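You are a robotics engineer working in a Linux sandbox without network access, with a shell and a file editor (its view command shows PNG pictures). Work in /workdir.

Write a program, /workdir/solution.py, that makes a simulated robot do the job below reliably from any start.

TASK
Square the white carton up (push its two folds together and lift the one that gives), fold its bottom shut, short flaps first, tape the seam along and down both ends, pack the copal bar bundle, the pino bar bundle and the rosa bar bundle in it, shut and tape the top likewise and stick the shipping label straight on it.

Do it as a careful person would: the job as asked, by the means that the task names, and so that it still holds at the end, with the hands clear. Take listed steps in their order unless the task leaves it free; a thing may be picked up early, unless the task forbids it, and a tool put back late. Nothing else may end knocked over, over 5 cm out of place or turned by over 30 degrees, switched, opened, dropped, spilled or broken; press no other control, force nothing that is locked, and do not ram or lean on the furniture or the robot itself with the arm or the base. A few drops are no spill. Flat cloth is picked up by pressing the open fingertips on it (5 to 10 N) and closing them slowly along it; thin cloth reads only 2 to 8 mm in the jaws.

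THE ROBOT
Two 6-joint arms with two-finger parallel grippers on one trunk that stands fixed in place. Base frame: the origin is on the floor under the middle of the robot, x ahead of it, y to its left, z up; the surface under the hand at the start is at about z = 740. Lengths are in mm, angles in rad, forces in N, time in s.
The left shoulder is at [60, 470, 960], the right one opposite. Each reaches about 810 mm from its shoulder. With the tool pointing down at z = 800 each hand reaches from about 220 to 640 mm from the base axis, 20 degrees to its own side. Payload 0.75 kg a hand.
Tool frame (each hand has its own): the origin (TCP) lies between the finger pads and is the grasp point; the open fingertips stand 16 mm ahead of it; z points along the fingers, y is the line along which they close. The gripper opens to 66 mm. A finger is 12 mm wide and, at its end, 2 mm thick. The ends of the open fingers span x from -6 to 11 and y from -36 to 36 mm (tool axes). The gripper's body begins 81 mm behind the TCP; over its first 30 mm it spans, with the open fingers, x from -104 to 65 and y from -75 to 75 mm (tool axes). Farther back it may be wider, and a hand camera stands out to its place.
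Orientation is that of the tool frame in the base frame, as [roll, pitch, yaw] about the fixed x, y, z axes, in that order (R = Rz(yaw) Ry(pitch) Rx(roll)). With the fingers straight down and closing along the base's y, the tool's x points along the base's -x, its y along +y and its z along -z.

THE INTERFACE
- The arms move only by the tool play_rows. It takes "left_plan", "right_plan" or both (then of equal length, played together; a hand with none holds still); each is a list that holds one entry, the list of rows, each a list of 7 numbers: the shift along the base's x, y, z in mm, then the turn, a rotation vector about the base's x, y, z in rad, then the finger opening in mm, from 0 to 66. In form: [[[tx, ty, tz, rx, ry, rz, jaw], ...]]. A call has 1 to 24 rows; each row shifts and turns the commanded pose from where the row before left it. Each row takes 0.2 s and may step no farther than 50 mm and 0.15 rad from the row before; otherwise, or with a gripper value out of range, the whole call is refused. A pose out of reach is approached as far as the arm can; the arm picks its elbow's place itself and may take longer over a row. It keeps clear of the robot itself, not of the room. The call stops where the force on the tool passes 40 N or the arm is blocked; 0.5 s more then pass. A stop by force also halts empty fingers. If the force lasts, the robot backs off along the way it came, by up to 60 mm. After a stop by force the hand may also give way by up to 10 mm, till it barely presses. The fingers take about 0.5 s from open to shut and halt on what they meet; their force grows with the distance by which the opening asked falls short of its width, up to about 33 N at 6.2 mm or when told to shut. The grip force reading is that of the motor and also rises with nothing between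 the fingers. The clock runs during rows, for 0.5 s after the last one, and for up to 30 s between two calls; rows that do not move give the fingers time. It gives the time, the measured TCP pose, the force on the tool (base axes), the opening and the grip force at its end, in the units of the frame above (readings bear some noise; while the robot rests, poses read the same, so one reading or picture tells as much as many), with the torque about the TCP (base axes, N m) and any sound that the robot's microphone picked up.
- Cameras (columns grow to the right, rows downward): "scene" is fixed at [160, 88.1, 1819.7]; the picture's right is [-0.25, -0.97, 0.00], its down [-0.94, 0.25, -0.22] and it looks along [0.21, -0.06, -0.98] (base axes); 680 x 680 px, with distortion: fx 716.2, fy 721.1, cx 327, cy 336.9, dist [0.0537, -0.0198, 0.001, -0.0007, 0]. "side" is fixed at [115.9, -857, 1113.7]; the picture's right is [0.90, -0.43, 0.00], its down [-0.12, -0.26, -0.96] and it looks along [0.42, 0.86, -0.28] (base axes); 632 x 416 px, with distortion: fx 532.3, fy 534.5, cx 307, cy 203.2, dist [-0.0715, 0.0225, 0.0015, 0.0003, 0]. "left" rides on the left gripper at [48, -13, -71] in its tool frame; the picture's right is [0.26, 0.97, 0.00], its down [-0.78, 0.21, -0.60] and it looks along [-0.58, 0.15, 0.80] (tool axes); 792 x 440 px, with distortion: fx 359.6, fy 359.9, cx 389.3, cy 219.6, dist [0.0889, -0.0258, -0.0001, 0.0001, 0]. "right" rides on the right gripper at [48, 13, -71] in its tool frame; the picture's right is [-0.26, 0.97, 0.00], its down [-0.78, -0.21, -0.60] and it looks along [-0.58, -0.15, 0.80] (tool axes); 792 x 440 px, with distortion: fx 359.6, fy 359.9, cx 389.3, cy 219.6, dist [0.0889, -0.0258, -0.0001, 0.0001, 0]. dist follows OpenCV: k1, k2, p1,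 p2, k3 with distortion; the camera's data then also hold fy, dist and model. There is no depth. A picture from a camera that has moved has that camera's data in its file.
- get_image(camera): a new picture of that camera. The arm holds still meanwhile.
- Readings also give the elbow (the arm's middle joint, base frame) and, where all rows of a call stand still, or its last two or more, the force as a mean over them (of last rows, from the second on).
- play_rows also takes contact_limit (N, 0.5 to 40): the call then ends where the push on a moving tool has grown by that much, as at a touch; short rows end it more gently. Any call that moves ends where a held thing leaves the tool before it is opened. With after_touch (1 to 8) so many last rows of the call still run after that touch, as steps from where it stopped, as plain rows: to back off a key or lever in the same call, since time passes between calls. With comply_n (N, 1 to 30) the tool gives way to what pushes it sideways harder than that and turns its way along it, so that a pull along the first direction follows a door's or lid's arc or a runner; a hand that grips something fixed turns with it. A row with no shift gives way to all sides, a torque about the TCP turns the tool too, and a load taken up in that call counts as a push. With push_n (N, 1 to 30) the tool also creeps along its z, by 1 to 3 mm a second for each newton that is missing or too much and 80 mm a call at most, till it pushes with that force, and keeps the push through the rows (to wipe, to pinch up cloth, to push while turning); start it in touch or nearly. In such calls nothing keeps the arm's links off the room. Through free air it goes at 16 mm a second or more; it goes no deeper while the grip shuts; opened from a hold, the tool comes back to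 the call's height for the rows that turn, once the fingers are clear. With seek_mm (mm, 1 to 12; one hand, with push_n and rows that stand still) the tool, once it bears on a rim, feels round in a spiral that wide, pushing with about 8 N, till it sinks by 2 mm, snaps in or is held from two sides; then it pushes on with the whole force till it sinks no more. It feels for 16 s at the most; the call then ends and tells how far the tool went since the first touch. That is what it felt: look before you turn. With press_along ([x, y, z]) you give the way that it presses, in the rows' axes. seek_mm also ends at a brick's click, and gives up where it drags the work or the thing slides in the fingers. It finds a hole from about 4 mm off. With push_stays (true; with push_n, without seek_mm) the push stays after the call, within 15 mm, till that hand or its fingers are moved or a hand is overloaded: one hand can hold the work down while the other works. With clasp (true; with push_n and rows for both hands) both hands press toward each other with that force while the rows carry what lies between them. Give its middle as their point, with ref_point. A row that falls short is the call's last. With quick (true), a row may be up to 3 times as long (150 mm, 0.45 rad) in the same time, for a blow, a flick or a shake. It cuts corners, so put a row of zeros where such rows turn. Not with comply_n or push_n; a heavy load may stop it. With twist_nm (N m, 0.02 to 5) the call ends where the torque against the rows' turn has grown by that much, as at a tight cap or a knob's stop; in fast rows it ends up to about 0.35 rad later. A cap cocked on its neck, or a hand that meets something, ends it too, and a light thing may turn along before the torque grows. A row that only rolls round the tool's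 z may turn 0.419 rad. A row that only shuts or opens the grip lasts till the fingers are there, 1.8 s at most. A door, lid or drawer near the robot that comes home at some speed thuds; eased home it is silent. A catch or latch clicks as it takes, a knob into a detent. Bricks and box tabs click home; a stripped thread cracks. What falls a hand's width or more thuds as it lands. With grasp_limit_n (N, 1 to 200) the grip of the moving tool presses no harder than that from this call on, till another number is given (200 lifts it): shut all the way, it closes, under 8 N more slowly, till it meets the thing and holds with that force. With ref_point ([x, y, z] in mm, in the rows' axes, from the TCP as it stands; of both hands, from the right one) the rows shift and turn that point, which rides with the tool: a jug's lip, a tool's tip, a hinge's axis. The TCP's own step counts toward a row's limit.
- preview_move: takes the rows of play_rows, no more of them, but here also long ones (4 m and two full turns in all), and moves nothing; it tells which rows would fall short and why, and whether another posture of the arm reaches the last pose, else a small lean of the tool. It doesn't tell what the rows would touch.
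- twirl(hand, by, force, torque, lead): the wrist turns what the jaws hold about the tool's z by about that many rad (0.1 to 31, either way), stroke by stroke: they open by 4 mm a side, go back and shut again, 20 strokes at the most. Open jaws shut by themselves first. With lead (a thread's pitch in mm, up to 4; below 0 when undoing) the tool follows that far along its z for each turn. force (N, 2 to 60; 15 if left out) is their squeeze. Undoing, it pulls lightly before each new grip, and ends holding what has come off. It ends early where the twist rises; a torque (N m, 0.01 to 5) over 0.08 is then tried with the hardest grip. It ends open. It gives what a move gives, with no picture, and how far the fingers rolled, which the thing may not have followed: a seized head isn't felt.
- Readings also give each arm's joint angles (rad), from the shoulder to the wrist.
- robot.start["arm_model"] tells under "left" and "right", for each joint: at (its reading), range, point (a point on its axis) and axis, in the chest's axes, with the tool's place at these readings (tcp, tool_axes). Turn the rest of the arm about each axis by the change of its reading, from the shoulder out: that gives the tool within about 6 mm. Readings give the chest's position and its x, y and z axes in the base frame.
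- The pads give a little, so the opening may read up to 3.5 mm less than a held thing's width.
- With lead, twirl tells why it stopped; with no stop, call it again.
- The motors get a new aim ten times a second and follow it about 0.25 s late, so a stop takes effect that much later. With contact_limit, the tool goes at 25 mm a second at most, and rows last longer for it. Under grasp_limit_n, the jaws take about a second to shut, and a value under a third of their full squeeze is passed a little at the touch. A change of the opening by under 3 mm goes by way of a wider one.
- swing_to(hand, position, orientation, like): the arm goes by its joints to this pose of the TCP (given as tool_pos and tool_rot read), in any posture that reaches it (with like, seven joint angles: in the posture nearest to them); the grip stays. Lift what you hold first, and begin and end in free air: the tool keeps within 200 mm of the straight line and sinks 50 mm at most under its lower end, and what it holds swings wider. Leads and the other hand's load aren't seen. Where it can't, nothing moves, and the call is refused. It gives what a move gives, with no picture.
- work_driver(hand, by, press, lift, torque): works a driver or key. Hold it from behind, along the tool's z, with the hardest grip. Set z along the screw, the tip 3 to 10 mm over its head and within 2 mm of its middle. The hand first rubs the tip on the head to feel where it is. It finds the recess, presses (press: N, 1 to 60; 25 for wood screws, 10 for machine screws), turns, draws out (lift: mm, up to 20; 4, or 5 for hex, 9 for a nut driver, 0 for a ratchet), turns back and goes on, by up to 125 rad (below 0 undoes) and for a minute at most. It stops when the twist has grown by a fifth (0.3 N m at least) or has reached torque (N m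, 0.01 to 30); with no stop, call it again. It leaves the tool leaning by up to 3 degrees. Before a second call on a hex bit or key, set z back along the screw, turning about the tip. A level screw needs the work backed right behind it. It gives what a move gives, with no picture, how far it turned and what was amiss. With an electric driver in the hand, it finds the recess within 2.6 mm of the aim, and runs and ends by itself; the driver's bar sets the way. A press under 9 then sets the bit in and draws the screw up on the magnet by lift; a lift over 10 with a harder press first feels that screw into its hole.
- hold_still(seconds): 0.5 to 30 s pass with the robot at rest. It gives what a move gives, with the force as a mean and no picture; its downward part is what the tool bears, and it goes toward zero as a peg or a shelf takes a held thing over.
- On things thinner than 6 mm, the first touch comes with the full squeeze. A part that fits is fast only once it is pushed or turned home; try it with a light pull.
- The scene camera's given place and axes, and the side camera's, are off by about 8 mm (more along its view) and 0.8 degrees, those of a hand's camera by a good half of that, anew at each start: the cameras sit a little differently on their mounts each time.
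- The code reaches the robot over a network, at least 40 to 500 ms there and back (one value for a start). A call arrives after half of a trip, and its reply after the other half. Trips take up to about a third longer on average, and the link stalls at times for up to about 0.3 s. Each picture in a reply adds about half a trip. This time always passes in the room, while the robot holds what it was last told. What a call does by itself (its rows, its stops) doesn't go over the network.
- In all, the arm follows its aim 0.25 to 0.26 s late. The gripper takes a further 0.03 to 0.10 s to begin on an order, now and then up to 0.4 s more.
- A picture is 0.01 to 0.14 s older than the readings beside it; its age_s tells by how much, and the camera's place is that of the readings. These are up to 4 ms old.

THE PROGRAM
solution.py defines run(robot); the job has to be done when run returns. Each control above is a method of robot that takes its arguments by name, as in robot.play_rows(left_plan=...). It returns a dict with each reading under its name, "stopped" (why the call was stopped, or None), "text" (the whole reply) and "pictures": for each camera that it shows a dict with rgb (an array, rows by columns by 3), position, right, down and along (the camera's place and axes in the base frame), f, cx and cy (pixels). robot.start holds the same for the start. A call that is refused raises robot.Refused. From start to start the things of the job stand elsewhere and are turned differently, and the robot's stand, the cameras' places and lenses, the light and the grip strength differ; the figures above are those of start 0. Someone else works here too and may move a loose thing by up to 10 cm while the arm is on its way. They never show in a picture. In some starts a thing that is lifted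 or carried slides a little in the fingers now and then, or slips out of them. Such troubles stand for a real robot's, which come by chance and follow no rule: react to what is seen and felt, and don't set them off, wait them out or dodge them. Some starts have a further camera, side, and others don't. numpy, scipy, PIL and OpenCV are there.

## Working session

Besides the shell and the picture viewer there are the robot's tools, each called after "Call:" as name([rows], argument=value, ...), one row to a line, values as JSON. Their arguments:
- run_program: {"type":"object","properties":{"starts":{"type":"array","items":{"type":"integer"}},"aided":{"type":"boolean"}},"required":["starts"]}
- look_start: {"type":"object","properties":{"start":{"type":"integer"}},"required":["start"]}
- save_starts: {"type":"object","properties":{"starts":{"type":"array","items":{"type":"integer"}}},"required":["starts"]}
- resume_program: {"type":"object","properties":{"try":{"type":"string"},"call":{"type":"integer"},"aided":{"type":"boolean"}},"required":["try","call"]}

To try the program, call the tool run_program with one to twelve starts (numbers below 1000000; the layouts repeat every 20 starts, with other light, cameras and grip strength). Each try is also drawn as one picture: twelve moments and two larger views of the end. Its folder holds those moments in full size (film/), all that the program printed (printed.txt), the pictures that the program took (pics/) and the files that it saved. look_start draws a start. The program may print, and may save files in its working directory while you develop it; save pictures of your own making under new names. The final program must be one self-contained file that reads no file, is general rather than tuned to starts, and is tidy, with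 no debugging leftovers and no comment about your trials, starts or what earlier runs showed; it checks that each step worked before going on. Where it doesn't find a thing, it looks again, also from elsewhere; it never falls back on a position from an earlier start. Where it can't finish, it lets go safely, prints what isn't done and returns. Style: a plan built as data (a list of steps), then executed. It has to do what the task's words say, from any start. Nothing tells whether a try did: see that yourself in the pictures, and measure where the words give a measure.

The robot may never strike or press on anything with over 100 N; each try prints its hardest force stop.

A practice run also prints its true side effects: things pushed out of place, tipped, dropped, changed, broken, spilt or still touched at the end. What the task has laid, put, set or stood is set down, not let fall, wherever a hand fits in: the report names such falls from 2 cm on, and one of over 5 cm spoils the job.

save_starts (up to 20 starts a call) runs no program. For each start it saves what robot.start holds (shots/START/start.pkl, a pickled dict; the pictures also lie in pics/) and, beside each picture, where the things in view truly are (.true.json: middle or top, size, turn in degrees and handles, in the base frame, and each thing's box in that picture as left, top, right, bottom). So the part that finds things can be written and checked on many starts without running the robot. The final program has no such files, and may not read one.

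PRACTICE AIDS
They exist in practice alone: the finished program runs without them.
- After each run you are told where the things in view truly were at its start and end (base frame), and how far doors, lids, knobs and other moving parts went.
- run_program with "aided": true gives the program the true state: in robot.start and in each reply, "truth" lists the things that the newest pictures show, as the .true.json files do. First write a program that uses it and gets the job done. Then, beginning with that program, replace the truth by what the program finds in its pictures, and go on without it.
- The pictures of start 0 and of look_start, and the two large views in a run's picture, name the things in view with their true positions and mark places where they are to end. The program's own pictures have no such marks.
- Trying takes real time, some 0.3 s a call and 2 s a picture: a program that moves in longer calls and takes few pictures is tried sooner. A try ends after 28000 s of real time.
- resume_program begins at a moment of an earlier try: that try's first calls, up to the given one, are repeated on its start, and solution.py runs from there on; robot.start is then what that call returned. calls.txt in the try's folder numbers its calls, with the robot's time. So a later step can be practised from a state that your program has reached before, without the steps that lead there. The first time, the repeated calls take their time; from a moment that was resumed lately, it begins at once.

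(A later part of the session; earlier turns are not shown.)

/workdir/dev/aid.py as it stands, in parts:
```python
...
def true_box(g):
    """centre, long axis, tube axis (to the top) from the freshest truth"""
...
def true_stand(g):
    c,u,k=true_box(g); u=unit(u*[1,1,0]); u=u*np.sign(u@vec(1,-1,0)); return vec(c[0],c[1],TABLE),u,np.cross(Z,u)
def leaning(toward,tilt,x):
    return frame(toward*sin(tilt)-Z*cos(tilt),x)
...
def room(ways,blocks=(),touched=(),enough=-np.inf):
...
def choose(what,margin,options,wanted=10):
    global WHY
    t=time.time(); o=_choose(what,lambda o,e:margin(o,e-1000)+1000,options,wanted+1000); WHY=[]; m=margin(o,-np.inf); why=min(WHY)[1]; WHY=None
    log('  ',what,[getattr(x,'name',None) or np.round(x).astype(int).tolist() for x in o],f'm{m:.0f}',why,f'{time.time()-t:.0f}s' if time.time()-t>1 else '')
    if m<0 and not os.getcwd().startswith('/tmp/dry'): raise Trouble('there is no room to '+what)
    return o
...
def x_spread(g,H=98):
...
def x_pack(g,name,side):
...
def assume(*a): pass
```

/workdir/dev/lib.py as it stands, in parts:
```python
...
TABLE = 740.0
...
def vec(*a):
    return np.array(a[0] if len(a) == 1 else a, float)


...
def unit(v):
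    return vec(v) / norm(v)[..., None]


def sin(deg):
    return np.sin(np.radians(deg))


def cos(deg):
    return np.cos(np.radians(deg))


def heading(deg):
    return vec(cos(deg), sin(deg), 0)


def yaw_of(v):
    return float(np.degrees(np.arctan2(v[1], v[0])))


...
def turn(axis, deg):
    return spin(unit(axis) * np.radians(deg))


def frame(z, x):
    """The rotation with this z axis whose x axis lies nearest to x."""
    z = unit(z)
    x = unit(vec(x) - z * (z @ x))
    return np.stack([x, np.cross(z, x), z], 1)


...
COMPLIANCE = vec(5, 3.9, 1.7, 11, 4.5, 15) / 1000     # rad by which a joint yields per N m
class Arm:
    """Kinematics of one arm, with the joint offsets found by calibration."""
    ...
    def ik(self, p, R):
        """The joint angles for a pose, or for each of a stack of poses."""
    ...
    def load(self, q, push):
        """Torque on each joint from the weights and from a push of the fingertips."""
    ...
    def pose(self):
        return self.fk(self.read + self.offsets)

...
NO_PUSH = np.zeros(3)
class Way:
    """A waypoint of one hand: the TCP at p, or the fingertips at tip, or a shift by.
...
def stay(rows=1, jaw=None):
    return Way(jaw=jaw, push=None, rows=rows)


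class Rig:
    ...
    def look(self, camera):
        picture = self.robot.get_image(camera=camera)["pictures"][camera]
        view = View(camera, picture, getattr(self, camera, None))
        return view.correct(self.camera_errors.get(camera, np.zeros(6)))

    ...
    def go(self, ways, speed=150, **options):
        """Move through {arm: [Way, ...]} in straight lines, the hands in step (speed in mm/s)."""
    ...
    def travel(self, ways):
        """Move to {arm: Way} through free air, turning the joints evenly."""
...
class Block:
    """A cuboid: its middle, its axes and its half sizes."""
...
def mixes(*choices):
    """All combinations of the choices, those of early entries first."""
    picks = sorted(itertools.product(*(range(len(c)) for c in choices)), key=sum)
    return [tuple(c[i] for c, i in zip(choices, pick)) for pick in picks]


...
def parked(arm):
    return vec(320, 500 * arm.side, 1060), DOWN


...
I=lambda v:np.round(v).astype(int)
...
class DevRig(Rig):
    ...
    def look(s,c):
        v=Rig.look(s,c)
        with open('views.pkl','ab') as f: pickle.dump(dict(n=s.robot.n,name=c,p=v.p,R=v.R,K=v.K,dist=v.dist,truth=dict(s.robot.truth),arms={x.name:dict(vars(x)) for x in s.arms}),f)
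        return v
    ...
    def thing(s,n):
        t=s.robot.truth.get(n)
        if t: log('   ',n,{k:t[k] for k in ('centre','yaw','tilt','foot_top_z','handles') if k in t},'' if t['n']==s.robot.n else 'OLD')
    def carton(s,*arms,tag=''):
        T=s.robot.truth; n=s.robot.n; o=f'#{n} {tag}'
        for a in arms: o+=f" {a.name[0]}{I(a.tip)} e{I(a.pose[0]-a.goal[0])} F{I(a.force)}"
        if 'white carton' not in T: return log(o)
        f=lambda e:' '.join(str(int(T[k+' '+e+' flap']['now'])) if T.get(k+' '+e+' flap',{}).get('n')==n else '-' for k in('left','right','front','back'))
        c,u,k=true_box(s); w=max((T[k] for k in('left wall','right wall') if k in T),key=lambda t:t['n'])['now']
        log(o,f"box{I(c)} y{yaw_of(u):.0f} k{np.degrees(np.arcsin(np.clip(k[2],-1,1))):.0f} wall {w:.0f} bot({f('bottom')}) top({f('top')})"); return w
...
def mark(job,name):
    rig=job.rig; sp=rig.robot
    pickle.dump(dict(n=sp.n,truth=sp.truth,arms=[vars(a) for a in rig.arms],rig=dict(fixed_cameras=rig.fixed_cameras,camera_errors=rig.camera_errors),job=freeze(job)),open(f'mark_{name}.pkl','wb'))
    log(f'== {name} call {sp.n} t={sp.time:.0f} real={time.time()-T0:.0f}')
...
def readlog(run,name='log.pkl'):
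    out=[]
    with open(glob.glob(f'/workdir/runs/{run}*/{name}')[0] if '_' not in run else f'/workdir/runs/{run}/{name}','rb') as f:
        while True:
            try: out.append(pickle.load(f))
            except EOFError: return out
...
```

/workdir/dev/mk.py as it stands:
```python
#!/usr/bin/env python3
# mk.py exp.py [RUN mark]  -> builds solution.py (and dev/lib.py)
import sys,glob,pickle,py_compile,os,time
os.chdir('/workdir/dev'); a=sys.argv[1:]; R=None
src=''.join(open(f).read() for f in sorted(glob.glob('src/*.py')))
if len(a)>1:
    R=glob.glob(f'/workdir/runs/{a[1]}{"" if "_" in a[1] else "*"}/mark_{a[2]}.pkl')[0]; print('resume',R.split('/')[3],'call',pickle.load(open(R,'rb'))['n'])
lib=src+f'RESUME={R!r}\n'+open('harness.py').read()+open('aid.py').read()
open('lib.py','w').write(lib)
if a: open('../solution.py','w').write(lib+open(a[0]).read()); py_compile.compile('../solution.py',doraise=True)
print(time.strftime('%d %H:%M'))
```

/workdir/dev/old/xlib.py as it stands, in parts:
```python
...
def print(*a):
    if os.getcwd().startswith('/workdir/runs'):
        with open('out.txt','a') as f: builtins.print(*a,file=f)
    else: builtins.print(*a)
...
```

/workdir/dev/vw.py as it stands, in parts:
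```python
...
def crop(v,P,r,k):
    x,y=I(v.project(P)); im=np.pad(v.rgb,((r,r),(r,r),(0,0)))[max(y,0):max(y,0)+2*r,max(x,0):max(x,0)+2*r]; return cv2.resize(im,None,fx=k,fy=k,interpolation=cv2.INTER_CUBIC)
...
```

```bash
cd /workdir/dev; cat >> aid.py <<'E'
def x_clasp(g,roll,end,f=10,first=True,last=True):
    L,R=g.arms; c0,u0,k0=true_box(g); u0=unit(u0*[1,1,0]); u0=u0*np.sign(u0@vec(1,-2,0)); y0=yaw_of(u0); r0=90*round(np.degrees(np.arctan2(k0[2],k0@np.cross(Z,u0)))/90)
    C=vec(list(itertools.product((-108,108),(-50,113),(-68.6,68.6)))); x1,y1,w1=end
    def build(a,o):
        tilt,a0,sg=o
        def at(t,gap=0,f=0,lift=0):
            u=heading(y0+(w1-y0)*t); B=turn(u,r0+roll*t)@frame(Z,u); c=c0+(vec(x1,y1,0)-c0)*t; c[2]=TABLE-(C@B[2]).min()+lift; d=u*a.side
            Q=turn(u,a0+roll*(t-.5)*(a is L))@leaning(d,tilt,Z*sg); edge=11 if sg>0 else -6
            return Way(tip=c+B@vec(0,5,0)-d*(108.6+gap)-Q[:,0]*edge,R=Q,jaw=50*(a is L),push=d*f)
        return [at(0,25,0,60),at(0,10),at(0,0,f)]+[at(t,0,f,2+8*sin(180*t)) for t in np.arange(1,11)/10]+[at(1,0,f/2),at(1,15),at(1,25,0,60)]
    W={a:build(a,choose('clasp',lambda o,e:room({a:build(a,o)},(),(),e),mixes((45,55),(0,15,-15,30,-30),(1,-1)))) for a in g.arms}
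    g.travel({a:W[a][0] for a in W}); g.go({a:W[a][1:2] for a in W}); g.go({a:W[a][2:3]+[stay()] for a in W},speed=15); g.carton(L,R)
    for i,j in((3,6),(6,10),(10,14)): g.go({a:W[a][i:j] for a in W},speed=100); g.carton(L,R)
    g.go({a:W[a][14:] for a in W},speed=80); g.carton()
E
cat > e48.py <<'E'
def experiment(job,g,L,R):
    g.go({L:[Way(by=Z*70)],R:[Way(by=Z*90)]}); g.carton(); g.thing('red tape gun')
    assume(375,-140,-37,-90); x_clasp(g,-90,(370,-115,-45)); mark(job,'side')
    assume(370,-115,-45,-180); x_clasp(g,-90,(350,-105,-55))
    assume(350,-105,-55,90); g.go({L:[Way(by=Z*90)],R:[Way(by=Z*90)]}); mark(job,'up'); assert true_box(g)[2][2]>.9; x_spread(g); g.travel({R:Way(*parked(R))}); mark(job,'spread')
    for name,side in(('copal',-1),('pino',1),('rosa',0)): x_pack(g,name,side)
    g.carton(); g.look('left'); mark(job,'packed')
E
sed -i "s/    if m<0 and not os.getcwd/    if m<-3 and not os.getcwd/" aid.py
./mk.py e48.py 047 back; python3 dry.py 4 | grep -v '^#' | cut -c1-130 | head -12
```

```text
resume 047_start4 call 165
23 01:06
   clasp [45, 30, -1] m-39 l.stand[1, 8] 
   clasp [45, 0, 1] m20 r.reach[0] 
== side call 174 t=21 real=0
   clasp [45, 0, -1] m-189 l.jump[9, 3] 
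   clasp [45, 0, 1] m52 r.bench[13, 21] 
SLACK -15 left [279.  -11.9 838.4] [1.15, 0.46, 1.96, -2.97, 0.1, -2.97] for i,j in((3,6),(6,10),(10,14)): g.go({a:W[a][i:j] for a
== up call 182 t=37 real=0
   spread [30, 75, 0] m30 l.reach[11] 
   spread [30, 0, 180] m36 r.stand[8, 21] 
both 30.21801341127434
== spread call 190 t=70 real=0
   pack [20, 0, 1] m1 l.b[ 295 -143  789][2, 5] 
```

```bash
cd /workdir/dev; cat > /tmp/st.py <<'E'
import sys; sys.path.insert(0,'/workdir/dev')
import lib; from lib import *
L,R=Arm('left',1),Arm('right',-1)
for a in(L,R): a.goal=parked(a)
C=vec(list(itertools.product((-108,108),(-50,113),(-68.6,68.6))))
def build(a,c0,y0,r0,o,roll=-90):
    tilt,a0,sg=o; u=heading(y0)
    def at(t,gap=0,f=0,lift=0):
        B=turn(u,r0+roll*t)@frame(Z,u); c=c0*1.; c[2]=TABLE-(C@B[2]).min()+lift; d=u*a.side
        Q=turn(u,a0+roll*(t-.5))@leaning(d,tilt,Z*sg)
        return Way(tip=c+B@vec(0,5,0)-d*(108.6+gap),R=Q,jaw=50,push=d*f)
    return [at(0,15)]+[at(t) for t in np.arange(0,7)/6]+[at(1,15)]
def why(w):
    lib.WHY=[]; m=room(w); return f'{m:.0f} '+min(lib.WHY)[1][2:]
for c0,y0 in(((375,-140),-37),((375,-140),-54),((370,-115),-45),((420,-200),-50),((440,-250),-60),((330,-100),-40),((380,-60),-80)):
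  for a in(L,R):
    for r0 in(-90,-180):
        f=lambda o:{a:build(a,vec(*c0,0),y0,r0,o)}
        rs=sorted([(room(f(o)),o) for o in itertools.product((40,50,60,72),(0,15,-15,30,-30,45,-45),(1,-1)) if o[0]>45 or o[2]>0])[::-1]
        print(c0,y0,a.name[0],r0,[(round(m),*o) for m,o in rs[:3]],why(f(rs[0][1])))
E
time python3 /tmp/st.py
```

```text
(375, -140) -37 l -90 [(-30, 72, 45, -1), (-35, 60, 45, -1), (-35, 50, 15, 1)] -30 stand[0, 8]
(375, -140) -37 l -180 [(-45, 72, 30, -1), (-46, 60, 30, -1), (-46, 50, 30, -1)] -45 stand[0, 22]
(375, -140) -37 r -90 [(33, 50, 45, 1), (33, 40, 45, 1), (15, 40, 30, 1)] 33 bench[0, 8]
(375, -140) -37 r -180 [(10, 40, 30, 1), (-6, 60, 45, 1), (-6, 50, 45, 1)] 10 reach[8]
(375, -140) -54 l -90 [(-5, 72, 30, 1), (-11, 60, 30, 1), (-17, 72, 45, 1)] -5 stand[0, 22]
(375, -140) -54 l -180 [(-32, 72, 15, 1), (-38, 60, 30, 1), (-39, 72, 30, 1)] -32 stand[0, 22]
(375, -140) -54 r -90 [(57, 40, 30, 1), (54, 50, 30, 1), (44, 50, 15, 1)] 57 bench[0, 8]
(375, -140) -54 r -180 [(37, 50, 15, 1), (36, 40, 15, 1), (22, 60, 15, 1)] 37 reach[8]q2=1.1
(370, -115) -45 l -90 [(-25, 72, 45, -1), (-26, 60, 45, -1), (-29, 50, 45, -1)] -25 stand[0, 12]
(370, -115) -45 l -180 [(-41, 60, 30, 1), (-41, 40, 30, 1), (-42, 50, 30, -1)] -41 stand[0, 20]
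(370, -115) -45 r -90 [(40, 40, 30, 1), (35, 50, 30, 1), (33, 60, 45, 1)] 40 reach[8]
(370, -115) -45 r -180 [(18, 40, 30, 1), (14, 50, 30, 1), (9, 60, 30, 1)] 18 bench[0, 8]
(420, -200) -50 l -90 [(9, 72, 15, 1), (7, 60, 30, 1), (0, 72, 30, 1)] 9 bench[7, 21]
(420, -200) -50 l -180 [(-22, 50, 30, 1), (-23, 72, 15, 1), (-29, 60, 30, 1)] -22 stand[0, 23]
(420, -200) -50 r -90 [(33, 60, 45, 1), (33, 50, 45, 1), (33, 40, 45, 1)] 33 bench[0, 8]
(420, -200) -50 r -180 [(18, 40, 30, 1), (14, 50, 30, 1), (-6, 60, 45, 1)] 18 bench[0, 8]
(440, -250) -60 l -90 [(43, 50, 0, -1), (35, 50, 15, -1), (26, 50, -15, -1)] 43 reach[1]
(440, -250) -60 l -180 [(34, 50, 0, -1), (15, 50, -15, -1), (7, 50, 15, -1)] 34 reach[1]q2=1.1
(440, -250) -60 r -90 [(54, 40, 30, 1), (46, 50, 30, 1), (34, 60, 30, 1)] 54 reach[8]
(440, -250) -60 r -180 [(18, 40, 30, 1), (14, 50, 30, 1), (13, 40, 15, 1)] 18 bench[0, 8]
(330, -100) -40 l -90 [(-35, 50, 15, 1), (-36, 40, 30, 1), (-39, 50, 30, 1)] -35 stand[7, 21]
(330, -100) -40 l -180 [(-55, 50, 15, 1), (-65, 60, -30, 1), (-67, 60, -15, 1)] -55 stand[0, 11]
(330, -100) -40 r -90 [(52, 40, 30, 1), (46, 50, 30, 1), (34, 60, 30, 1)] 52 reach[8]
(330, -100) -40 r -180 [(18, 40, 30, 1), (14, 50, 30, 1), (10, 60, 30, 1)] 18 bench[0, 8]
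(380, -60) -80 l -90 [(30, 60, -15, 1), (19, 72, -15, 1), (15, 72, 0, 1)] 30 bench[7, 8]
(380, -60) -80 l -180 [(16, 60, -15, 1), (5, 72, -15, 1), (4, 40, -30, 1)] 16 bench[7, 8]
(380, -60) -80 r -90 [(58, 50, 15, 1), (54, 50, 30, 1), (53, 50, 0, 1)] 58 bench[7, 21]
(380, -60) -80 r -180 [(45, 40, 15, 1), (41, 40, 0, 1), (39, 50, 0, 1)] 45 bench[0, 8]
real	0m2.046s
user	0m2.218s
sys	0m0.028s
```

```bash
cd /workdir/dev; python3 - <<'E'
s=open('aid.py').read()
s=s.replace("roll*(t-.5)*(a is L)","roll*(t-.5)*(a is R)").replace("jaw=50*(a is L)","jaw=50*(a is R)").replace("mixes((45,55),(0,15,-15,30,-30),(1,-1))","mixes((43,50,35),(0,15,-15,30,-30),(1,-1))")
open('aid.py','w').write(s)
E
./mk.py e48.py 047 back; python3 dry.py 4 | grep -v '^#' | cut -c1-130 | head -8
```

```text
resume 047_start4 call 165
23 01:06
   clasp [35, 0, -1] m12 l.stand[14, 19] 
   clasp [43, 30, 1] m30 r.reach[15] 
== side call 174 t=23 real=0
   clasp [35, 0, -1] m11 l.stand[14, 19] 
   clasp [43, 15, 1] m39 r.bench[1, 8] 
== up call 182 t=40 real=0
   spread [30, 75, 0] m30 l.reach[11] 
   spread [30, 0, 180] m36 r.stand[8, 21] 
```

Call:
resume_program(try="047_start4", call=165, aided=true)

```text
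start 4: the program ran to its end; ended at 378 s after 16 calls; force stops 0; side effects: none; picture: runs/048_start4/film.png
truly, at the start (base frame, mm): white carton middle [377.0, -93.0, 742.0], turned -88.0 degrees; copal bar bundle middle [352.0, 61.0, 753.0], turned -81.0 degrees; white carton inside top [335.0, -95.0, 808.0], turned -88.0 degrees; pino bar bundle middle [299.0, 151.0, 753.0], turned -110.0 degrees; rosa bar bundle middle [296.0, 290.0, 753.0], turned 119.0 degrees; shipping label middle [471.0, 183.0, 815.0], turned -72.0 degrees; label feeder middle [507.0, 195.0, 777.0], turned -72.0 degrees; white carton left bottom flap middle [298.0, -56.0, 748.0], turned to 0.0 degrees (shut 90.0, open 0.0); white carton front bottom flap middle [296.0, -96.0, 742.0], turned to 0.0 degrees (shut 90.0, open 0.0); white carton left wall middle [376.0, -53.0, 748.0], turned to 2.0 degrees (shut 90.0, open 0.0); white carton left top flap middle [453.0, -50.0, 748.0], turned to 0.0 degrees (shut 90.0, open 0.0); white carton back bottom flap middle [302.0, -226.0, 750.0], turned to 0.0 degrees (shut 90.0, open 0.0); white carton front top flap middle [459.0, -90.0, 742.0], turned to 0.0 degrees (shut 90.0, open 0.0); white carton back wall middle [383.0, -223.0, 750.0], turned to 178.0 degrees (shut 90.0, open 0.0); white carton right bottom flap middle [307.0, -266.0, 744.0], turned to -0.0 degrees (shut 90.0, open 0.0); white carton right wall middle [384.0, -263.0, 744.0], turned to 2.0 degrees (shut 90.0, open 0.0)
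truly, at the end (base frame, mm): white carton middle [392.0, -64.0, 854.0], turned 125.0 degrees; copal bar bundle middle [352.0, 61.0, 753.0], turned -81.0 degrees; white carton inside top [338.0, -102.0, 896.0], turned 125.0 degrees; pino bar bundle middle [299.0, 151.0, 753.0], turned -110.0 degrees; rosa bar bundle middle [296.0, 290.0, 753.0], turned 119.0 degrees; shipping label middle [471.0, 183.0, 815.0], turned -72.0 degrees; white carton right wall middle [276.0, -15.0, 854.0], turned to 89.5 degrees (shut 90.0, open 0.0); white carton left wall middle [399.0, -189.0, 854.0], turned to 89.5 degrees (shut 90.0, open 0.0); white carton right bottom flap middle [295.0, -42.0, 898.0], turned to 89.9 degrees (shut 90.0, open 0.0); white carton left bottom flap middle [380.0, -162.0, 898.0], turned to 91.2 degrees (shut 90.0, open 0.0); white carton left top flap middle [399.0, -189.0, 777.0], turned to 1.2 degrees (shut 90.0, open 0.0); white carton right top flap middle [276.0, -15.0, 777.0], turned to -0.0 degrees (shut 90.0, open 0.0); white carton front bottom flap middle [365.0, -83.0, 902.0], turned to 90.3 degrees (shut 90.0, open 0.0); white carton back bottom flap middle [310.0, -121.0, 902.0], turned to 90.0 degrees (shut 90.0, open 0.0); white carton back wall middle [283.0, -140.0, 854.0], turned to 90.5 degrees (shut 90.0, open 0.0); white carton front top flap middle [392.0, -64.0, 773.0], turned to 0.5 degrees (shut 90.0, open 0.0)
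truly, parts that move: white carton left bottom flap turns from 90 (shut) to 0 (open) degrees: 0 at the start, 0 to 91.6 on the way, 91.2 at the end; white carton front bottom flap turns from 90 (shut) to 0 (open) degrees: 0 at the start, 0 to 90.4 on the way, 90.3 at the end; white carton left wall turns from 90 (shut) to 0 (open) degrees: 2 at the start, 2 to 89.5 on the way, 89.5 at the end; white carton left top flap turns from 90 (shut) to 0 (open) degrees: 0 at the start, 0 to 1.2 on the way, 1.2 at the end; white carton back bottom flap turns from 90 (shut) to 0 (open) degrees: 0 at the start, 0 to 90.4 on the way, 90 at the end; white carton front top flap turns from 90 (shut) to 0 (open) degrees: 0 at the start, -1.7 to 0.5 on the way, 0.5 at the end; white carton back wall turns from 90 (shut) to 0 (open) degrees: 178 at the start, 90.5 to 178 on the way, 90.5 at the end; white carton right bottom flap turns from 90 (shut) to 0 (open) degrees: -0 at the start, -0 to 90 on the way, 89.9 at the end
```

```bash
cd /workdir/dev; ./o 048 200
```

```text
01:11
--- 048_start4
#166 box[374 -138 854] y144 k-90 wall 90 bot(91 89 90 90) top(- 0 0 -)
 red tape gun {'centre': [474.5,-481.0,769.0],'yaw': -12.0,'tilt': 0,'foot_top_z': [740.0,798.0],'handles': [[379.5,-478.0,769.0]]} 
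 clasp [35,0,-1] m12 l.stand[14,19] 
 clasp [43,30,1] m30 r.reach[15] 
#170 l[287 -69 846] e[4 1 1] F[-6 8 1] r[473 -197 845] e[1 4 -1] F[9 -4 -3] box[376 -139 854] y144 k-90 wall 90 bot(91 89 90 90) top(0 0 - 1)
#171 l[286 -58 874] e[4 3 1] F[-4 -2 -1] r[464 -198 868] e[-1 3 -3] F[4 -4 -2] box[371 -134 854] y141 k-90 wall 90 bot(91 89 90 90) top(0 0 - 1)
#172 l[289 -46 854] e[4 2 -1] F[-5 4 1] r[455 -199 849] e[-1 4 -2] F[0 -7 0] box[367 -128 854] y138 k-90 wall 90 bot(91 89 90 90) top(0 0 0 -)
#173 l[291 -36 806] e[5 2 1] F[-3 2 4] r[448 -198 799] e[0 5 -3] F[-4 -4 1] box[364 -123 854] y136 k-90 wall 90 bot(91 89 90 -) top(0 0 0 0)
#174 box[364 -122 854] y136 k-90 wall 90 bot(91 89 90 90) top(0 0 - -)
== side call 174 t=363 real=195
 clasp [35,0,-1] m16 l.stand[14,19] 
 clasp [43,0,1] m14 r.reach[15]q5=2.1 
#177 l[286 -43 846] e[4 0 1] F[-6 10 1] r[452 -196 841] e[1 5 -1] F[8 -6 -2] box[366 -123 854] y137 k-90 wall 90 bot(91 89 90 90) top(0 0 0 -)
#178 l[285 -33 873] e[4 2 1] F[-3 0 -2] r[437 -199 867] e[-1 4 -2] F[1 -6 0] box[360 -118 854] y133 k-90 wall 90 bot(91 89 90 90) top(0 0 - 0)
#179 l[284 -23 855] e[4 1 -1] F[-4 4 1] r[420 -202 849] e[-1 4 -2] F[-1 -8 0] box[353 -112 854] y129 k-90 wall 90 bot(91 89 90 90) top(0 0 0 -)
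#180 l[284 -14 807] e[3 1 1] F[-2 2 3] r[408 -200 800] e[0 6 -3] F[-4 -5 2] box[348 -106 854] y125 k-90 wall 90 bot(91 89 90 -) top(1 0 0 0)
#181 box[348 -106 854] y125 k-90 wall 90 bot(91 89 90 90) top(1 0 0 -)
EXC Trouble('the right hand cannot reach there') ['experiment:assume(350,-105,-55,90); g.go({L:[Way(by=Z*90)],R:[Way(by=Z*90)]}); ma']
#181 378s FAIL | l [269 6 866] e[2 1 0] r[0 0 0] F[0 0 -2] w0 | r [424 -224 862] e[1 2 -1] r[0 0 0] F[-1 0 -2] w50
#181 box[348 -106 854] y125 k-90 wall 90 bot(91 89 90 90) top(1 0 0 -)
```

```bash
cd /workdir/dev; ls ../runs/048*/film ../runs/048*/pics | head -40 | tr '\n' ' '; python3 - <<'E'
from lib import *
for r in readlog('048'):
    if r['n'] in(168,169,170,171,172,173):
        o=f"{r['n']}"
        for k,d in r['arms'].items():
            a=Arm.__new__(Arm); a.__dict__.update(d); q=a.ik(*a.goal); o+=f"\n   {a.tip} e{a.pose[0]-a.goal[0]} F{I(a.force)} T{a.torque} w{a.width} push{I(a.push)} tq{((a.ik(*a.aim)-a.read)/COMPLIANCE+a.load(q,NO_PUSH))} want{a.load(q,NO_PUSH)-a.load(q,a.push)}"
        print(o)
E
python3 -c "
from PIL import Image
im=Image.open('/workdir/runs/048_start4/film.png'); im.crop((0,0,1280,600)).convert('RGB').save('/workdir/v/a.jpg')"
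```

```text
../runs/048_start4/film: 00_267s.png 01_283s.png 02_283s.png 03_303s.png 04_320s.png 05_320s.png 06_337s.png 07_337s.png 08_357s.png 09_376s.png 10_376s.png 11_378s.png 168
   [264.9 -54.8 907.5] e[2.7 0.6 2.9] F[ 0 -4 -1] T[0.09, 0.01, 0.05] w0.0 push[0 0 0] tq[ 1.4 -4.1  3.2  0.3  0.2  0.6] want[0. 0. 0. 0. 0. 0.]
   [ 491.9 -213.4  904.4] e[ 0.2  2.6 -1.8] F[-5 -1  0] T[-0.04, 0.02, 0.0] w49.7 push[0 0 0] tq[-0.4  4.1 -4.2 -0.3  1.5  1. ] want[0. 0. 0. 0. 0. 0.]
169
   [277.9 -65.4 846.8] e[ 3.6 -1.   2.1] F[-1  4  1] T[0.04, -0.03, 0.01] w0.0 push[0 0 0] tq[ 0.5  6.4 -5.4  0.4  1.3  0.2] want[0. 0. 0. 0. 0. 0.]
   [ 479.9 -204.5  843.7] e[ 0.2  2.6 -2.4] F[2 0 1] T[0.01, 0.02, 0.02] w49.7 push[0 0 0] tq[-0.5  3.4  7.2 -0.2 -0.8  0. ] want[0. 0. 0. 0. 0. 0.]
170
   [286.7 -68.9 845.8] e[4.4 1.2 1.2] F[-6  8  1] T[0.1, 0.08, 0.07] w0.0 push[ 8 -6  0] tq[-2.   6.  -9.3 -0.4  0.4 -0.2] want[-3.  -0.9 -2.5 -1.  -0.8  0. ]
   [ 472.7 -197.1  845. ] e[ 1.   4.1 -1.1] F[ 9 -4 -3] T[0.13, 0.07, 0.02] w49.7 push[-8  6  0] tq[ 3.5 -5.8  9.9 -1.1  1.5 -0.3] want[ 4.6  0.8  2.  -1.   1.2  0. ]
171
   [286.4 -58.5 873.6] e[3.5 2.7 1.1] F[-4 -2 -1] T[0.11, 0.04, 0.08] w0.0 push[ 8 -6  0] tq[-1.7 -5.  -2.   0.   0.2 -0.4] want[-2.7 -0.7 -2.6 -0.9 -1.   0. ]
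   [ 463.8 -198.2  867.8] e[-1.4  3.5 -3. ] F[ 4 -4 -2] T[0.07, 0.06, -0.03] w49.7 push[-8  6  0] tq[ 3.5 -5.1 -6.  -1.3  3.8  0.7] want[ 4.6  0.6  1.9 -0.1  1.6 -0. ]
172
   [288.7 -46.3 854.3] e[ 4.3  2.  -0.8] F[-5  4  1] T[0.14, 0.04, 0.08] w0.0 push[ 7 -7  0] tq[-1.6  4.6  5.9 -0.8 -3.2  0.3] want[-2.3 -0.9 -2.9 -0.8 -1.  -0. ]
   [ 454.8 -199.1  848.9] e[-0.5  3.5 -2.4] F[ 0 -7  0] T[-0.01, -0.09, -0.12] w49.7 push[-7  7  0] tq[ 3.9  6.2 -7.2 -0.   6.3  0.4] want[4.6 0.6 1.5 1.  1.2 0. ]
173
   [291.  -36.3 806.3] e[4.7 2.  1.1] F[-3  2  4] T[0.08, -0.01, 0.04] w0.0 push[ 4 -4  0] tq[0.4 6.4 0.9 0.6 0.6 0.1] want[-1.  -0.7 -1.7 -0.3 -0.4 -0. ]
   [ 447.9 -197.9  798.7] e[ 0.3  4.5 -2.6] F[-4 -4  1] T[0.0, -0.05, -0.09] w49.7 push[-4  4  0] tq[1.3 4.9 0.1 0.1 1.6 0. ] want[ 2.3  0.3  0.6  0.7  0.3 -0. ]ls: cannot access '../runs/048*/pics': No such file or directory
```

View /workdir/v/a.jpg

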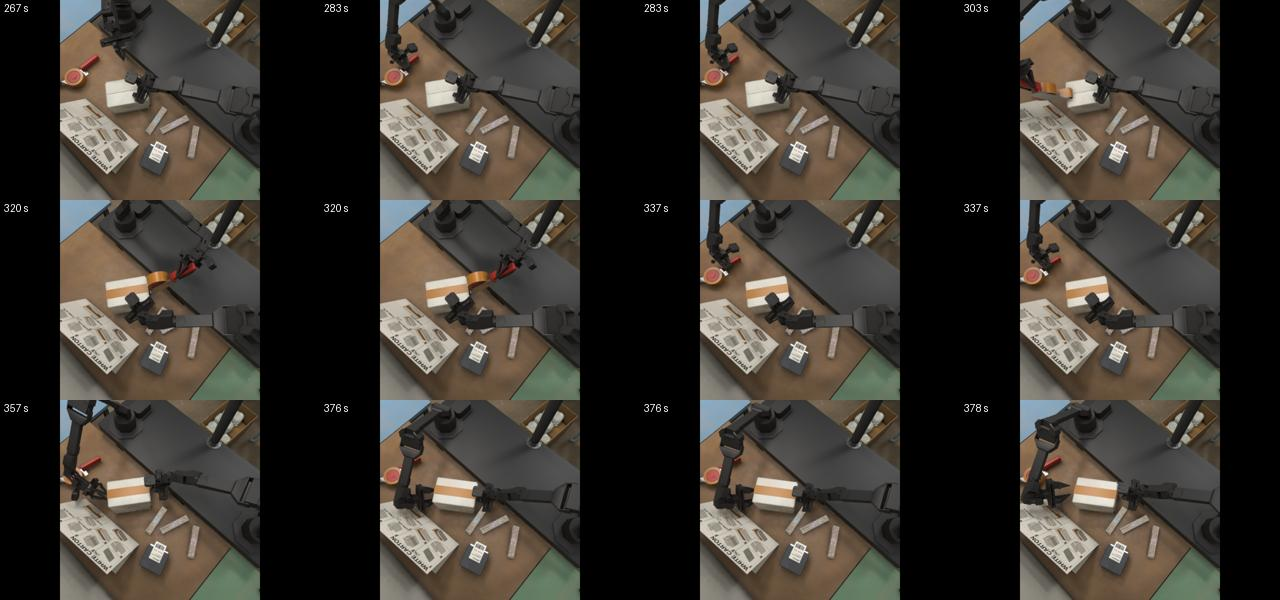

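```bash
cd /workdir/dev; cat >> aid.py <<'E'
def x_flip(g,ends):
    L,R=g.arms; c0,u0,n=true_stand(g); y0=yaw_of(u0); C=vec(list(itertools.product((-108,108),(-50,113),(-68.6,68.6))))
    leaf=Block(vec(637,-126,740),frame(Z,heading(4)),(96,210,20)),Block(vec(637,-126,740),frame(Z,heading(4)),(65,210,130)),Block(vec(637,-126,740),frame(Z,heading(4)),(30,210,265)),Block(vec(475,-481,740),frame(Z,heading(-12)),(153,62,58))
    def build(o):
        (x1,y1,w1),e,side=o; w1=y0+w1
        def at(t,back=0,lift=0,dip=0,**k):
            u=heading(y0+(w1-y0)*t); B=turn(u,-90+180*side*t)@frame(Z,u); c=c0+(vec(x1,y1,0)-c0)*t; c[2]=TABLE-(C@B[2]).min()+lift
            Q0=frame(vec(-cos(e-dip),sin(e-dip),0),Y)
            return Way(tip=c+B@(vec(86+back,93,66.8*side)),R=B@Q0,**k)
        return [at(0,50,80,jaw=26),at(0,45),at(0,25),at(0,push=-u0*4)]+[at(t,lift=2+4*t,dip=np.clip(t-.8,0,1)*75) for t in np.arange(1,21)/20]+[at(1,dip=15),at(1,35,10,15,jaw=26),at(1,45,70,35)]
    W=build(choose('flip',lambda o,e:room({R:build(o)},leaf,(),e),mixes(ends,(26,32),(-1,1))))
    P=c0+Z*168; Q=leaning(heading(-70),35,-Z)
    g.travel({L:Way(tip=P+Z*30,R=Q,jaw=0),R:W[0]}); g.go({L:[Way(tip=P+Z*2),Way(tip=P-Z*2,push=-Z*20,rows=3)],R:W[1:2]})
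    g.go({R:W[2:4]+[stay(),stay(3,jaw=0)]},speed=30); g.carton(L,R); g.look('right')
    g.go({L:[Way(by=Z*30),Way(by=Z*80+Y*160)]})
    for i,j in((4,9),(9,14),(14,20),(20,25)): g.go({R:W[i:j]}); g.carton(R)
    g.go({R:[stay(3,jaw=26)]+W[25:]}); g.carton()
def x_try(g,lo,ro,f,h,to=None):
    L,R=g.arms; o,u,n=true_stand(g)
    def at(a,gap,f=0,up=0,o=o,u=u):
        tilt,sg,jaw=lo if a is L else ro; d=u*a.side; Q=leaning(d,tilt,Z*sg)
        return Way(tip=o+Z*(h+up)-d*(108.6+gap)-Q[:,0]*(11 if sg>0 else -6),R=Q,jaw=jaw,push=d*f)
    g.travel({a:at(a,45,0,100) for a in g.arms}); g.go({a:[at(a,10)] for a in g.arms}); g.go({a:[at(a,0,f),stay()] for a in g.arms},speed=15)
    g.go({a:[at(a,0,f,15),stay()] for a in g.arms},speed=25); c,uu,k=true_box(g); g.carton(L,R,tag=f'{lo}{ro} pitch{uu[2]*np.sign(uu@u)*57:.0f} d{(R.tip-L.tip)@u:.0f}')
    k=dict(o=vec(*to[:2],TABLE),u=heading(to[2])) if to else {}
    g.go({a:[at(a,0,f,0,**k),at(a,12,**k),at(a,45,0,100,**k)] for a in g.arms},speed=80)
E
cat > e49.py <<'E'
def experiment(job,g,L,R):
    g.go({L:[Way(by=Z*70)],R:[Way(by=Z*90)]}); assume(375,-140,-37,-90)
    x_try(g,(35,-1,0),(43,1,50),20,88,(345,-112,-66)); assume(345,-112,-66,-90)
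    x_try(g,(45,-1,50),(45,-1,50),10,88)
    x_try(g,(85,1,50),(85,1,50),10,125)
    x_flip(g,[(345,-112,w) for w in(0,-15,15,-30)])
    assume(345,-112,-66,90); mark(job,'up'); assert true_box(g)[2][2]>.9; x_spread(g); g.travel({R:Way(*parked(R))}); mark(job,'spread')
    for name,side in(('copal',-1),('pino',1),('rosa',0)): x_pack(g,name,side)
    g.carton(); g.look('left'); mark(job,'packed')
E
./mk.py e49.py 047 back; python3 dry.py 4 | grep -v '^#' | cut -c1-150 | head -18
```

```text
resume 047_start4 call 165
23 01:12
SLACK -13 left [283.3  26.5 885.1] [1.09, 0.27, 2.06, 1.05, 0.05, -1.1] g.travel({a:at(a,45,0,100) for a in g.arms}); g.go({a:[at(a,10)] for a in g.ar
SLACK -5 left [294.5   1.4 835.1] [1.09, 0.46, 1.97, 2.58, 0.08, -2.62] g.travel({a:at(a,45,0,100) for a in g.arms}); g.go({a:[at(a,10)] for a in g.ar
SLACK -14 left [294.5   1.4 850.1] [1.09, 0.42, 1.96, 2.14, 0.05, -2.18] g.go({a:[at(a,0,f,15),stay()] for a in g.arms},speed=25); c,uu,k=true_box(g);
SLACK -15 left [283.9  25.3 877.9] [1.09, 0.29, 2.06, 1.43, 0.05, -1.47] g.go({a:[at(a,0,f,0,**k),at(a,12,**k),at(a,45,0,100,**k)] for a in g.arms},sp
SLACK 5 left [289.9  11.8 855.4] [1.08, 0.66, 2.2, 3.06, 1.2, 0.02] g.travel({a:at(a,45,0,100) for a in g.arms}); g.go({a:[at(a,10)] for a in g.arms})
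SLACK 4 left [294.    2.6 855.4] [1.08, 0.67, 2.16, 3.06, 1.18, 0.02] g.travel({a:at(a,45,0,100) for a in g.arms}); g.go({a:[at(a,10)] for a in g.arms
SLACK 4 left [294.    2.6 860.4] [1.08, 0.65, 2.17, 3.06, 1.16, 0.03] g.go({a:[at(a,0,f,15),stay()] for a in g.arms},speed=25); c,uu,k=true_box(g); g.
SLACK 4 left [294.    2.6 855.4] [1.08, 0.67, 2.16, 3.06, 1.18, 0.02] g.go({a:[at(a,0,f,0,**k),at(a,12,**k),at(a,45,0,100,**k)] for a in g.arms},speed
   flip [[345, -112, 0], 26, -1] m1 r.b[ 475 -481  740][1, 22] 
SLACK 1 right [ 381.2 -205.7  935.9] [0.27, 0.9, 1.55, 1.44, 2.12, -0.02] for i,j in((4,9),(9,14),(14,20),(20,25)): g.go({R:W[i:j]}); g.carton(R)
== up call 194 t=78 real=0
   spread [40, 75, 0] m34 l.reach[11] 
   spread [30, 0, 180] m36 r.stand[8, 21] 
both 33.60970608191849
== spread call 202 t=110 real=0
   pack [28, 20, 1] m-0 l.b[ 284 -139  789][2, 6] 
SLACK 4 left [ 340.1 -127.9  957.5] [1.03, 0.89, 0.6, 0.36, 1.2, -0.09] g.travel({L:A[0]}); g.go({L:[A[1],stay(2),stay(4,jaw=0)]},speed=100); g.go({L:
SLACK 4 left [ 340.1 -127.9  957.5] [1.03, 0.89, 0.6, 0.36, 1.2, -0.09] g.go({L:[stay(4,jaw=40),Way(by=-L.goal[1][:,2]*25),B[0]]},speed=100); t=g.robo
```

```bash
cd /workdir/dev; python3 - <<'E'
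s=open('e49.py').read().split('\n')
s[2:5]=["    x_try(g,(35,-1,50),(45,-1,50),10,88)","    x_try(g,(33,-1,0),(43,1,50),20,88,(342,-105,-66)); assume(342,-105,-66,-90)"]
open('e49.py','w').write('\n'.join(s).replace('345,-112','342,-105'))
E
./mk.py e49.py 047 back; python3 dry.py 4 | grep -v '^#' | cut -c1-110 | head -8
```

```text
resume 047_start4 call 165
23 01:12
   flip [[342, -105, 0], 26, -1] m3 r.bench[1, 18] 
SLACK 4 right [ 378.2 -198.7  935.9] [0.29, 0.9, 1.56, 1.46, 2.11, -0.03] for i,j in((4,9),(9,14),(14,20),(20,
== up call 187 t=59 real=0
   spread [40, 75, 0] m41 l.reach[11] 
   spread [30, 0, 180] m36 r.stand[8, 21] 
both 35.608338914353794
== spread call 195 t=91 real=0
   pack [20, 0, 1] m1 l.reach[0] 
```

Call:
resume_program(try="047_start4", call=165, aided=true)

```text
start 4: the program ran to its end; ended at 401 s after 22 calls; force stops 0; side effects: none; picture: runs/049_start4/film.png
truly, at the start (base frame, mm): white carton middle [377.0, -93.0, 742.0], turned -88.0 degrees; copal bar bundle middle [352.0, 61.0, 753.0], turned -81.0 degrees; white carton inside top [335.0, -95.0, 808.0], turned -88.0 degrees; pino bar bundle middle [299.0, 151.0, 753.0], turned -110.0 degrees; rosa bar bundle middle [296.0, 290.0, 753.0], turned 119.0 degrees; shipping label middle [471.0, 183.0, 815.0], turned -72.0 degrees; label feeder middle [507.0, 195.0, 777.0], turned -72.0 degrees; white carton left bottom flap middle [298.0, -56.0, 748.0], turned to 0.0 degrees (shut 90.0, open 0.0); white carton front bottom flap middle [296.0, -96.0, 742.0], turned to 0.0 degrees (shut 90.0, open 0.0); white carton left wall middle [376.0, -53.0, 748.0], turned to 2.0 degrees (shut 90.0, open 0.0); white carton left top flap middle [453.0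, -50.0, 748.0], turned to 0.0 degrees (shut 90.0, open 0.0); white carton back bottom flap middle [302.0, -226.0, 750.0], turned to 0.0 degrees (shut 90.0, open 0.0); white carton front top flap middle [459.0, -90.0, 742.0], turned to 0.0 degrees (shut 90.0, open 0.0); white carton back wall middle [383.0, -223.0, 750.0], turned to 178.0 degrees (shut 90.0, open 0.0); white carton right bottom flap middle [307.0, -266.0, 744.0], turned to -0.0 degrees (shut 90.0, open 0.0); white carton right wall middle [384.0, -263.0, 744.0], turned to 2.0 degrees (shut 90.0, open 0.0)
truly, at the end (base frame, mm): white carton middle [285.0, -140.0, 790.0], turned 89.0 degrees; copal bar bundle middle [352.0, 61.0, 753.0], turned -81.0 degrees; white carton inside top [352.0, -142.0, 748.0], turned 89.0 degrees; pino bar bundle middle [299.0, 151.0, 753.0], turned -110.0 degrees; rosa bar bundle middle [296.0, 290.0, 753.0], turned 119.0 degrees; shipping label middle [471.0, 183.0, 815.0], turned -72.0 degrees; white carton left top flap middle [349.0, -244.0, 867.0], turned to 7.4 degrees (shut 90.0, open 0.0); white carton back top flap middle [419.0, -143.0, 871.0], turned to -1.5 degrees (shut 90.0, open 0.0); white carton left wall middle [349.0, -248.0, 790.0], turned to 89.5 degrees (shut 90.0, open 0.0); white carton back wall middle [419.0, -143.0, 790.0], turned to 90.5 degrees (shut 90.0, open 0.0); white carton front top flap middle [285.0, -140.0, 871.0], turned to 0.6 degrees (shut 90.0, open 0.0); white carton right top flap middle [354.0, -35.0, 867.0], turned to 0.0 degrees (shut 90.0, open 0.0); white carton left bottom flap middle [350.0, -215.0, 746.0], turned to 90.0 degrees (shut 90.0, open 0.0); white carton back bottom flap middle [385.0, -142.0, 742.0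], turned to 89.9 degrees (shut 90.0, open 0.0); white carton front bottom flap middle [318.0, -141.0, 742.0], turned to 90.3 degrees (shut 90.0, open 0.0); white carton right wall middle [355.0, -35.0, 790.0], turned to 89.5 degrees (shut 90.0, open 0.0)
truly, parts that move: white carton left bottom flap turns from 90 (shut) to 0 (open) degrees: 0 at the start, 0 to 91.5 on the way, 90 at the end; white carton front bottom flap turns from 90 (shut) to 0 (open) degrees: 0 at the start, 0 to 90.3 on the way, 90.3 at the end; white carton left wall turns from 90 (shut) to 0 (open) degrees: 2 at the start, 2 to 89.5 on the way, 89.5 at the end; white carton left top flap turns from 90 (shut) to 0 (open) degrees: 0 at the start, 0 to 20.1 on the way, 7.4 at the end; white carton back bottom flap turns from 90 (shut) to 0 (open) degrees: 0 at the start, 0 to 90.2 on the way, 89.9 at the end; white carton front top flap turns from 90 (shut) to 0 (open) degrees: 0 at the start, -0.9 to 0.6 on the way, 0.6 at the end; white carton back wall turns from 90 (shut) to 0 (open) degrees: 178 at the start, 90.5 to 178 on the way, 90.5 at the end; white carton right bottom flap turns from 90 (shut) to 0 (open) degrees: -0 at the start, -0 to 90 on the way, 90 at the end
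```

```bash
cd /workdir/dev; ./o 049 200
```

```text
01:16
--- 049_start4
#170 (35,-1,50)(45,-1,50) pitch-0 d221 l[285 -72 844] e[3 -1 5] F[-6 5 -2] r[464 -201 839] e[0 4 0] F[5 -5 -3] box[374 -142 869] y144 k-89 wall 90 bot(91 89 90 90) top(0 0 0 -)
#176 (33,-1,0)(43,1,50) pitch-2 d225 l[286 -75 845] e[4 0 5] F[-14 10 -2] r[470 -205 834] e[0 3 -2] F[15 -12 -3] box[377 -144 870] y145 k-88 wall 90 bot(91 89 90 90) top(0 0 0 -)
 flip [[342,-105,-15],26,-1] m3 r.bench[1,18] 
#180 l[344 -102 908] e[2 2 2] F[-3 7 21] r[321 -209 759] e[2 1 -1] F[3 -7 0] box[343 -104 854] y116 k-90 wall 90 bot(91 90 90 90) top(20 - 0 1)
#183 r[269 -226 849] e[0 1 -4] F[-2 -1 -3] box[343 -103 870] y112 k-46 wall 90 bot(91 90 90 90) top(18 - 0 0)
#184 r[281 -213 876] e[0 2 -4] F[-4 -1 1] box[345 -102 809] y108 k-0 wall 90 bot(90 90 90 90) top(18 0 0 0)
#185 r[362 -187 937] e[0 1 -3] F[-2 -1 1] box[345 -104 820] y104 k53 wall 90 bot(90 90 90 90) top(18 0 0 -1)
#186 r[426 -176 885] e[2 1 2] F[-2 -1 4] box[345 -103 790] y101 k90 wall 90 bot(90 90 90 89) top(15 0 0 0)
#187 box[362 -145 790] y89 k90 wall 90 bot(90 - 90 89) top(7 0 0 -1)
== up call 187 t=401 real=126
 spread [48,75,0] m-64 l.reach[11] 
EXC Trouble('there is no room to spread') ["experiment:assume(342,-105,-66,90); mark(job,'up'); assert true_box(g)[2][2]>.9; ","x_spread:W={a:build(a,choose('spread',lambda o,e:room({a:build(a,o)},(),
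#187 401s FAIL | l [342 59 1016] e[0 3 0] r[0 0 0] F[1 -2 0] w0 | r [434 -219 952] e[1 1 -1] r[0 -1 0] F[1 0 -2] w26
#187 box[362 -145 790] y89 k90 wall 90 bot(90 - 90 89) top(7 0 0 -1)
```

```bash
cd /workdir/dev; cat e45.py | cut -c1-250; ./o 045 170 | tail -14
```

```text
def experiment(job,g,L,R):
    h,Q=x_label_pick(g); P=L.tip
    peek(g,R,P+vec(-30,-230,60),P+h*30)
    g.go({L:[Way(R=turn(np.cross(Z,h),-25)@Q),stay(3)]}); g.look('right'); g.thing('shipping label')
    g.go({L:[Way(R=turn(np.cross(Z,h),15)@Q),stay(3)]}); g.look('right'); g.thing('shipping label')
    g.go({L:[stay(8,jaw=30)]}); g.look('right'); g.thing('shipping label'); g.look('left')
    o,u,v=true_flat(g); S=vec(375,-140,TABLE)
    x_clasp(g,o,yaw_of(u),S,-75,-90,68.6,113,pivot=L)
    x_clasp(g,true_stand(g)[0],-75,S,-80,90,113,68.6,pivot=R)
    x_clasp(g,true_stand(g)[0],-80,S,-44,90,68.6,113,pivot=L)
 shipping label {'centre': [482.5,179.0,818.0],'yaw': -72.0,'tilt': 0,'foot_top_z': [815.0,821.0]} 
#118 198s up | l [438 173 832] e[1 1 2] r[0 0 0] F[2 -2 -2] w0
 shipping label {'centre': [476.5,179.0,825.0],'yaw': -72.0,'tilt': 11,'foot_top_z': [815.0,835.0]} 
#120 201s up | l [408 165 870] e[0 2 0] r[0 0 0] F[2 -1 -2] w0
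 shipping label {'centre': [442.5,170.0,850.0],'yaw': -72.0,'tilt': 33,'foot_top_z': [826.0,873.0]} 
 shipping label {'centre': [449.5,169.0,873.0],'yaw': -72.0,'tilt': 9,'foot_top_z': [867.0,878.0]} 
 shipping label {'centre': [438.5,165.0,845.0],'yaw': -72.0,'tilt': 42,'foot_top_z': [815.0,875.0]} 
 shipping label {'centre': [432.5,163.0,839.0],'yaw': -72.0,'tilt': 32,'foot_top_z': [815.0,864.0]} 
left (45,0,1) 16
right (45,0,-1) 14
#134 222s | l [371 -27 865] e[0 11 57] r[1 1 0] F[0 -1 -2] w0 | r [358 -285 903] e[4 4 93] r[5 -1 0] F[1 1 5] w59 {'stopped': 'stopped in row 3 (right hand): the force on
EXC Trouble('a move was cut short (stopped in row 3 (right hand): the force on the tool passed its limit at 54 N (the readings are from after the stop); the commanded pos
#134 222s FAIL | l [371 -27 865] e[0 0 0] r[0 0 0] F[0 -1 -2] w0 | r [358 -285 903] e[0 0 0] r[0 0 0] F[1 1 5] w59
#134 box[362 -284 808] y-104 k0 wall 101 bot(0 0 0 0) top(0 0 - 0)
```

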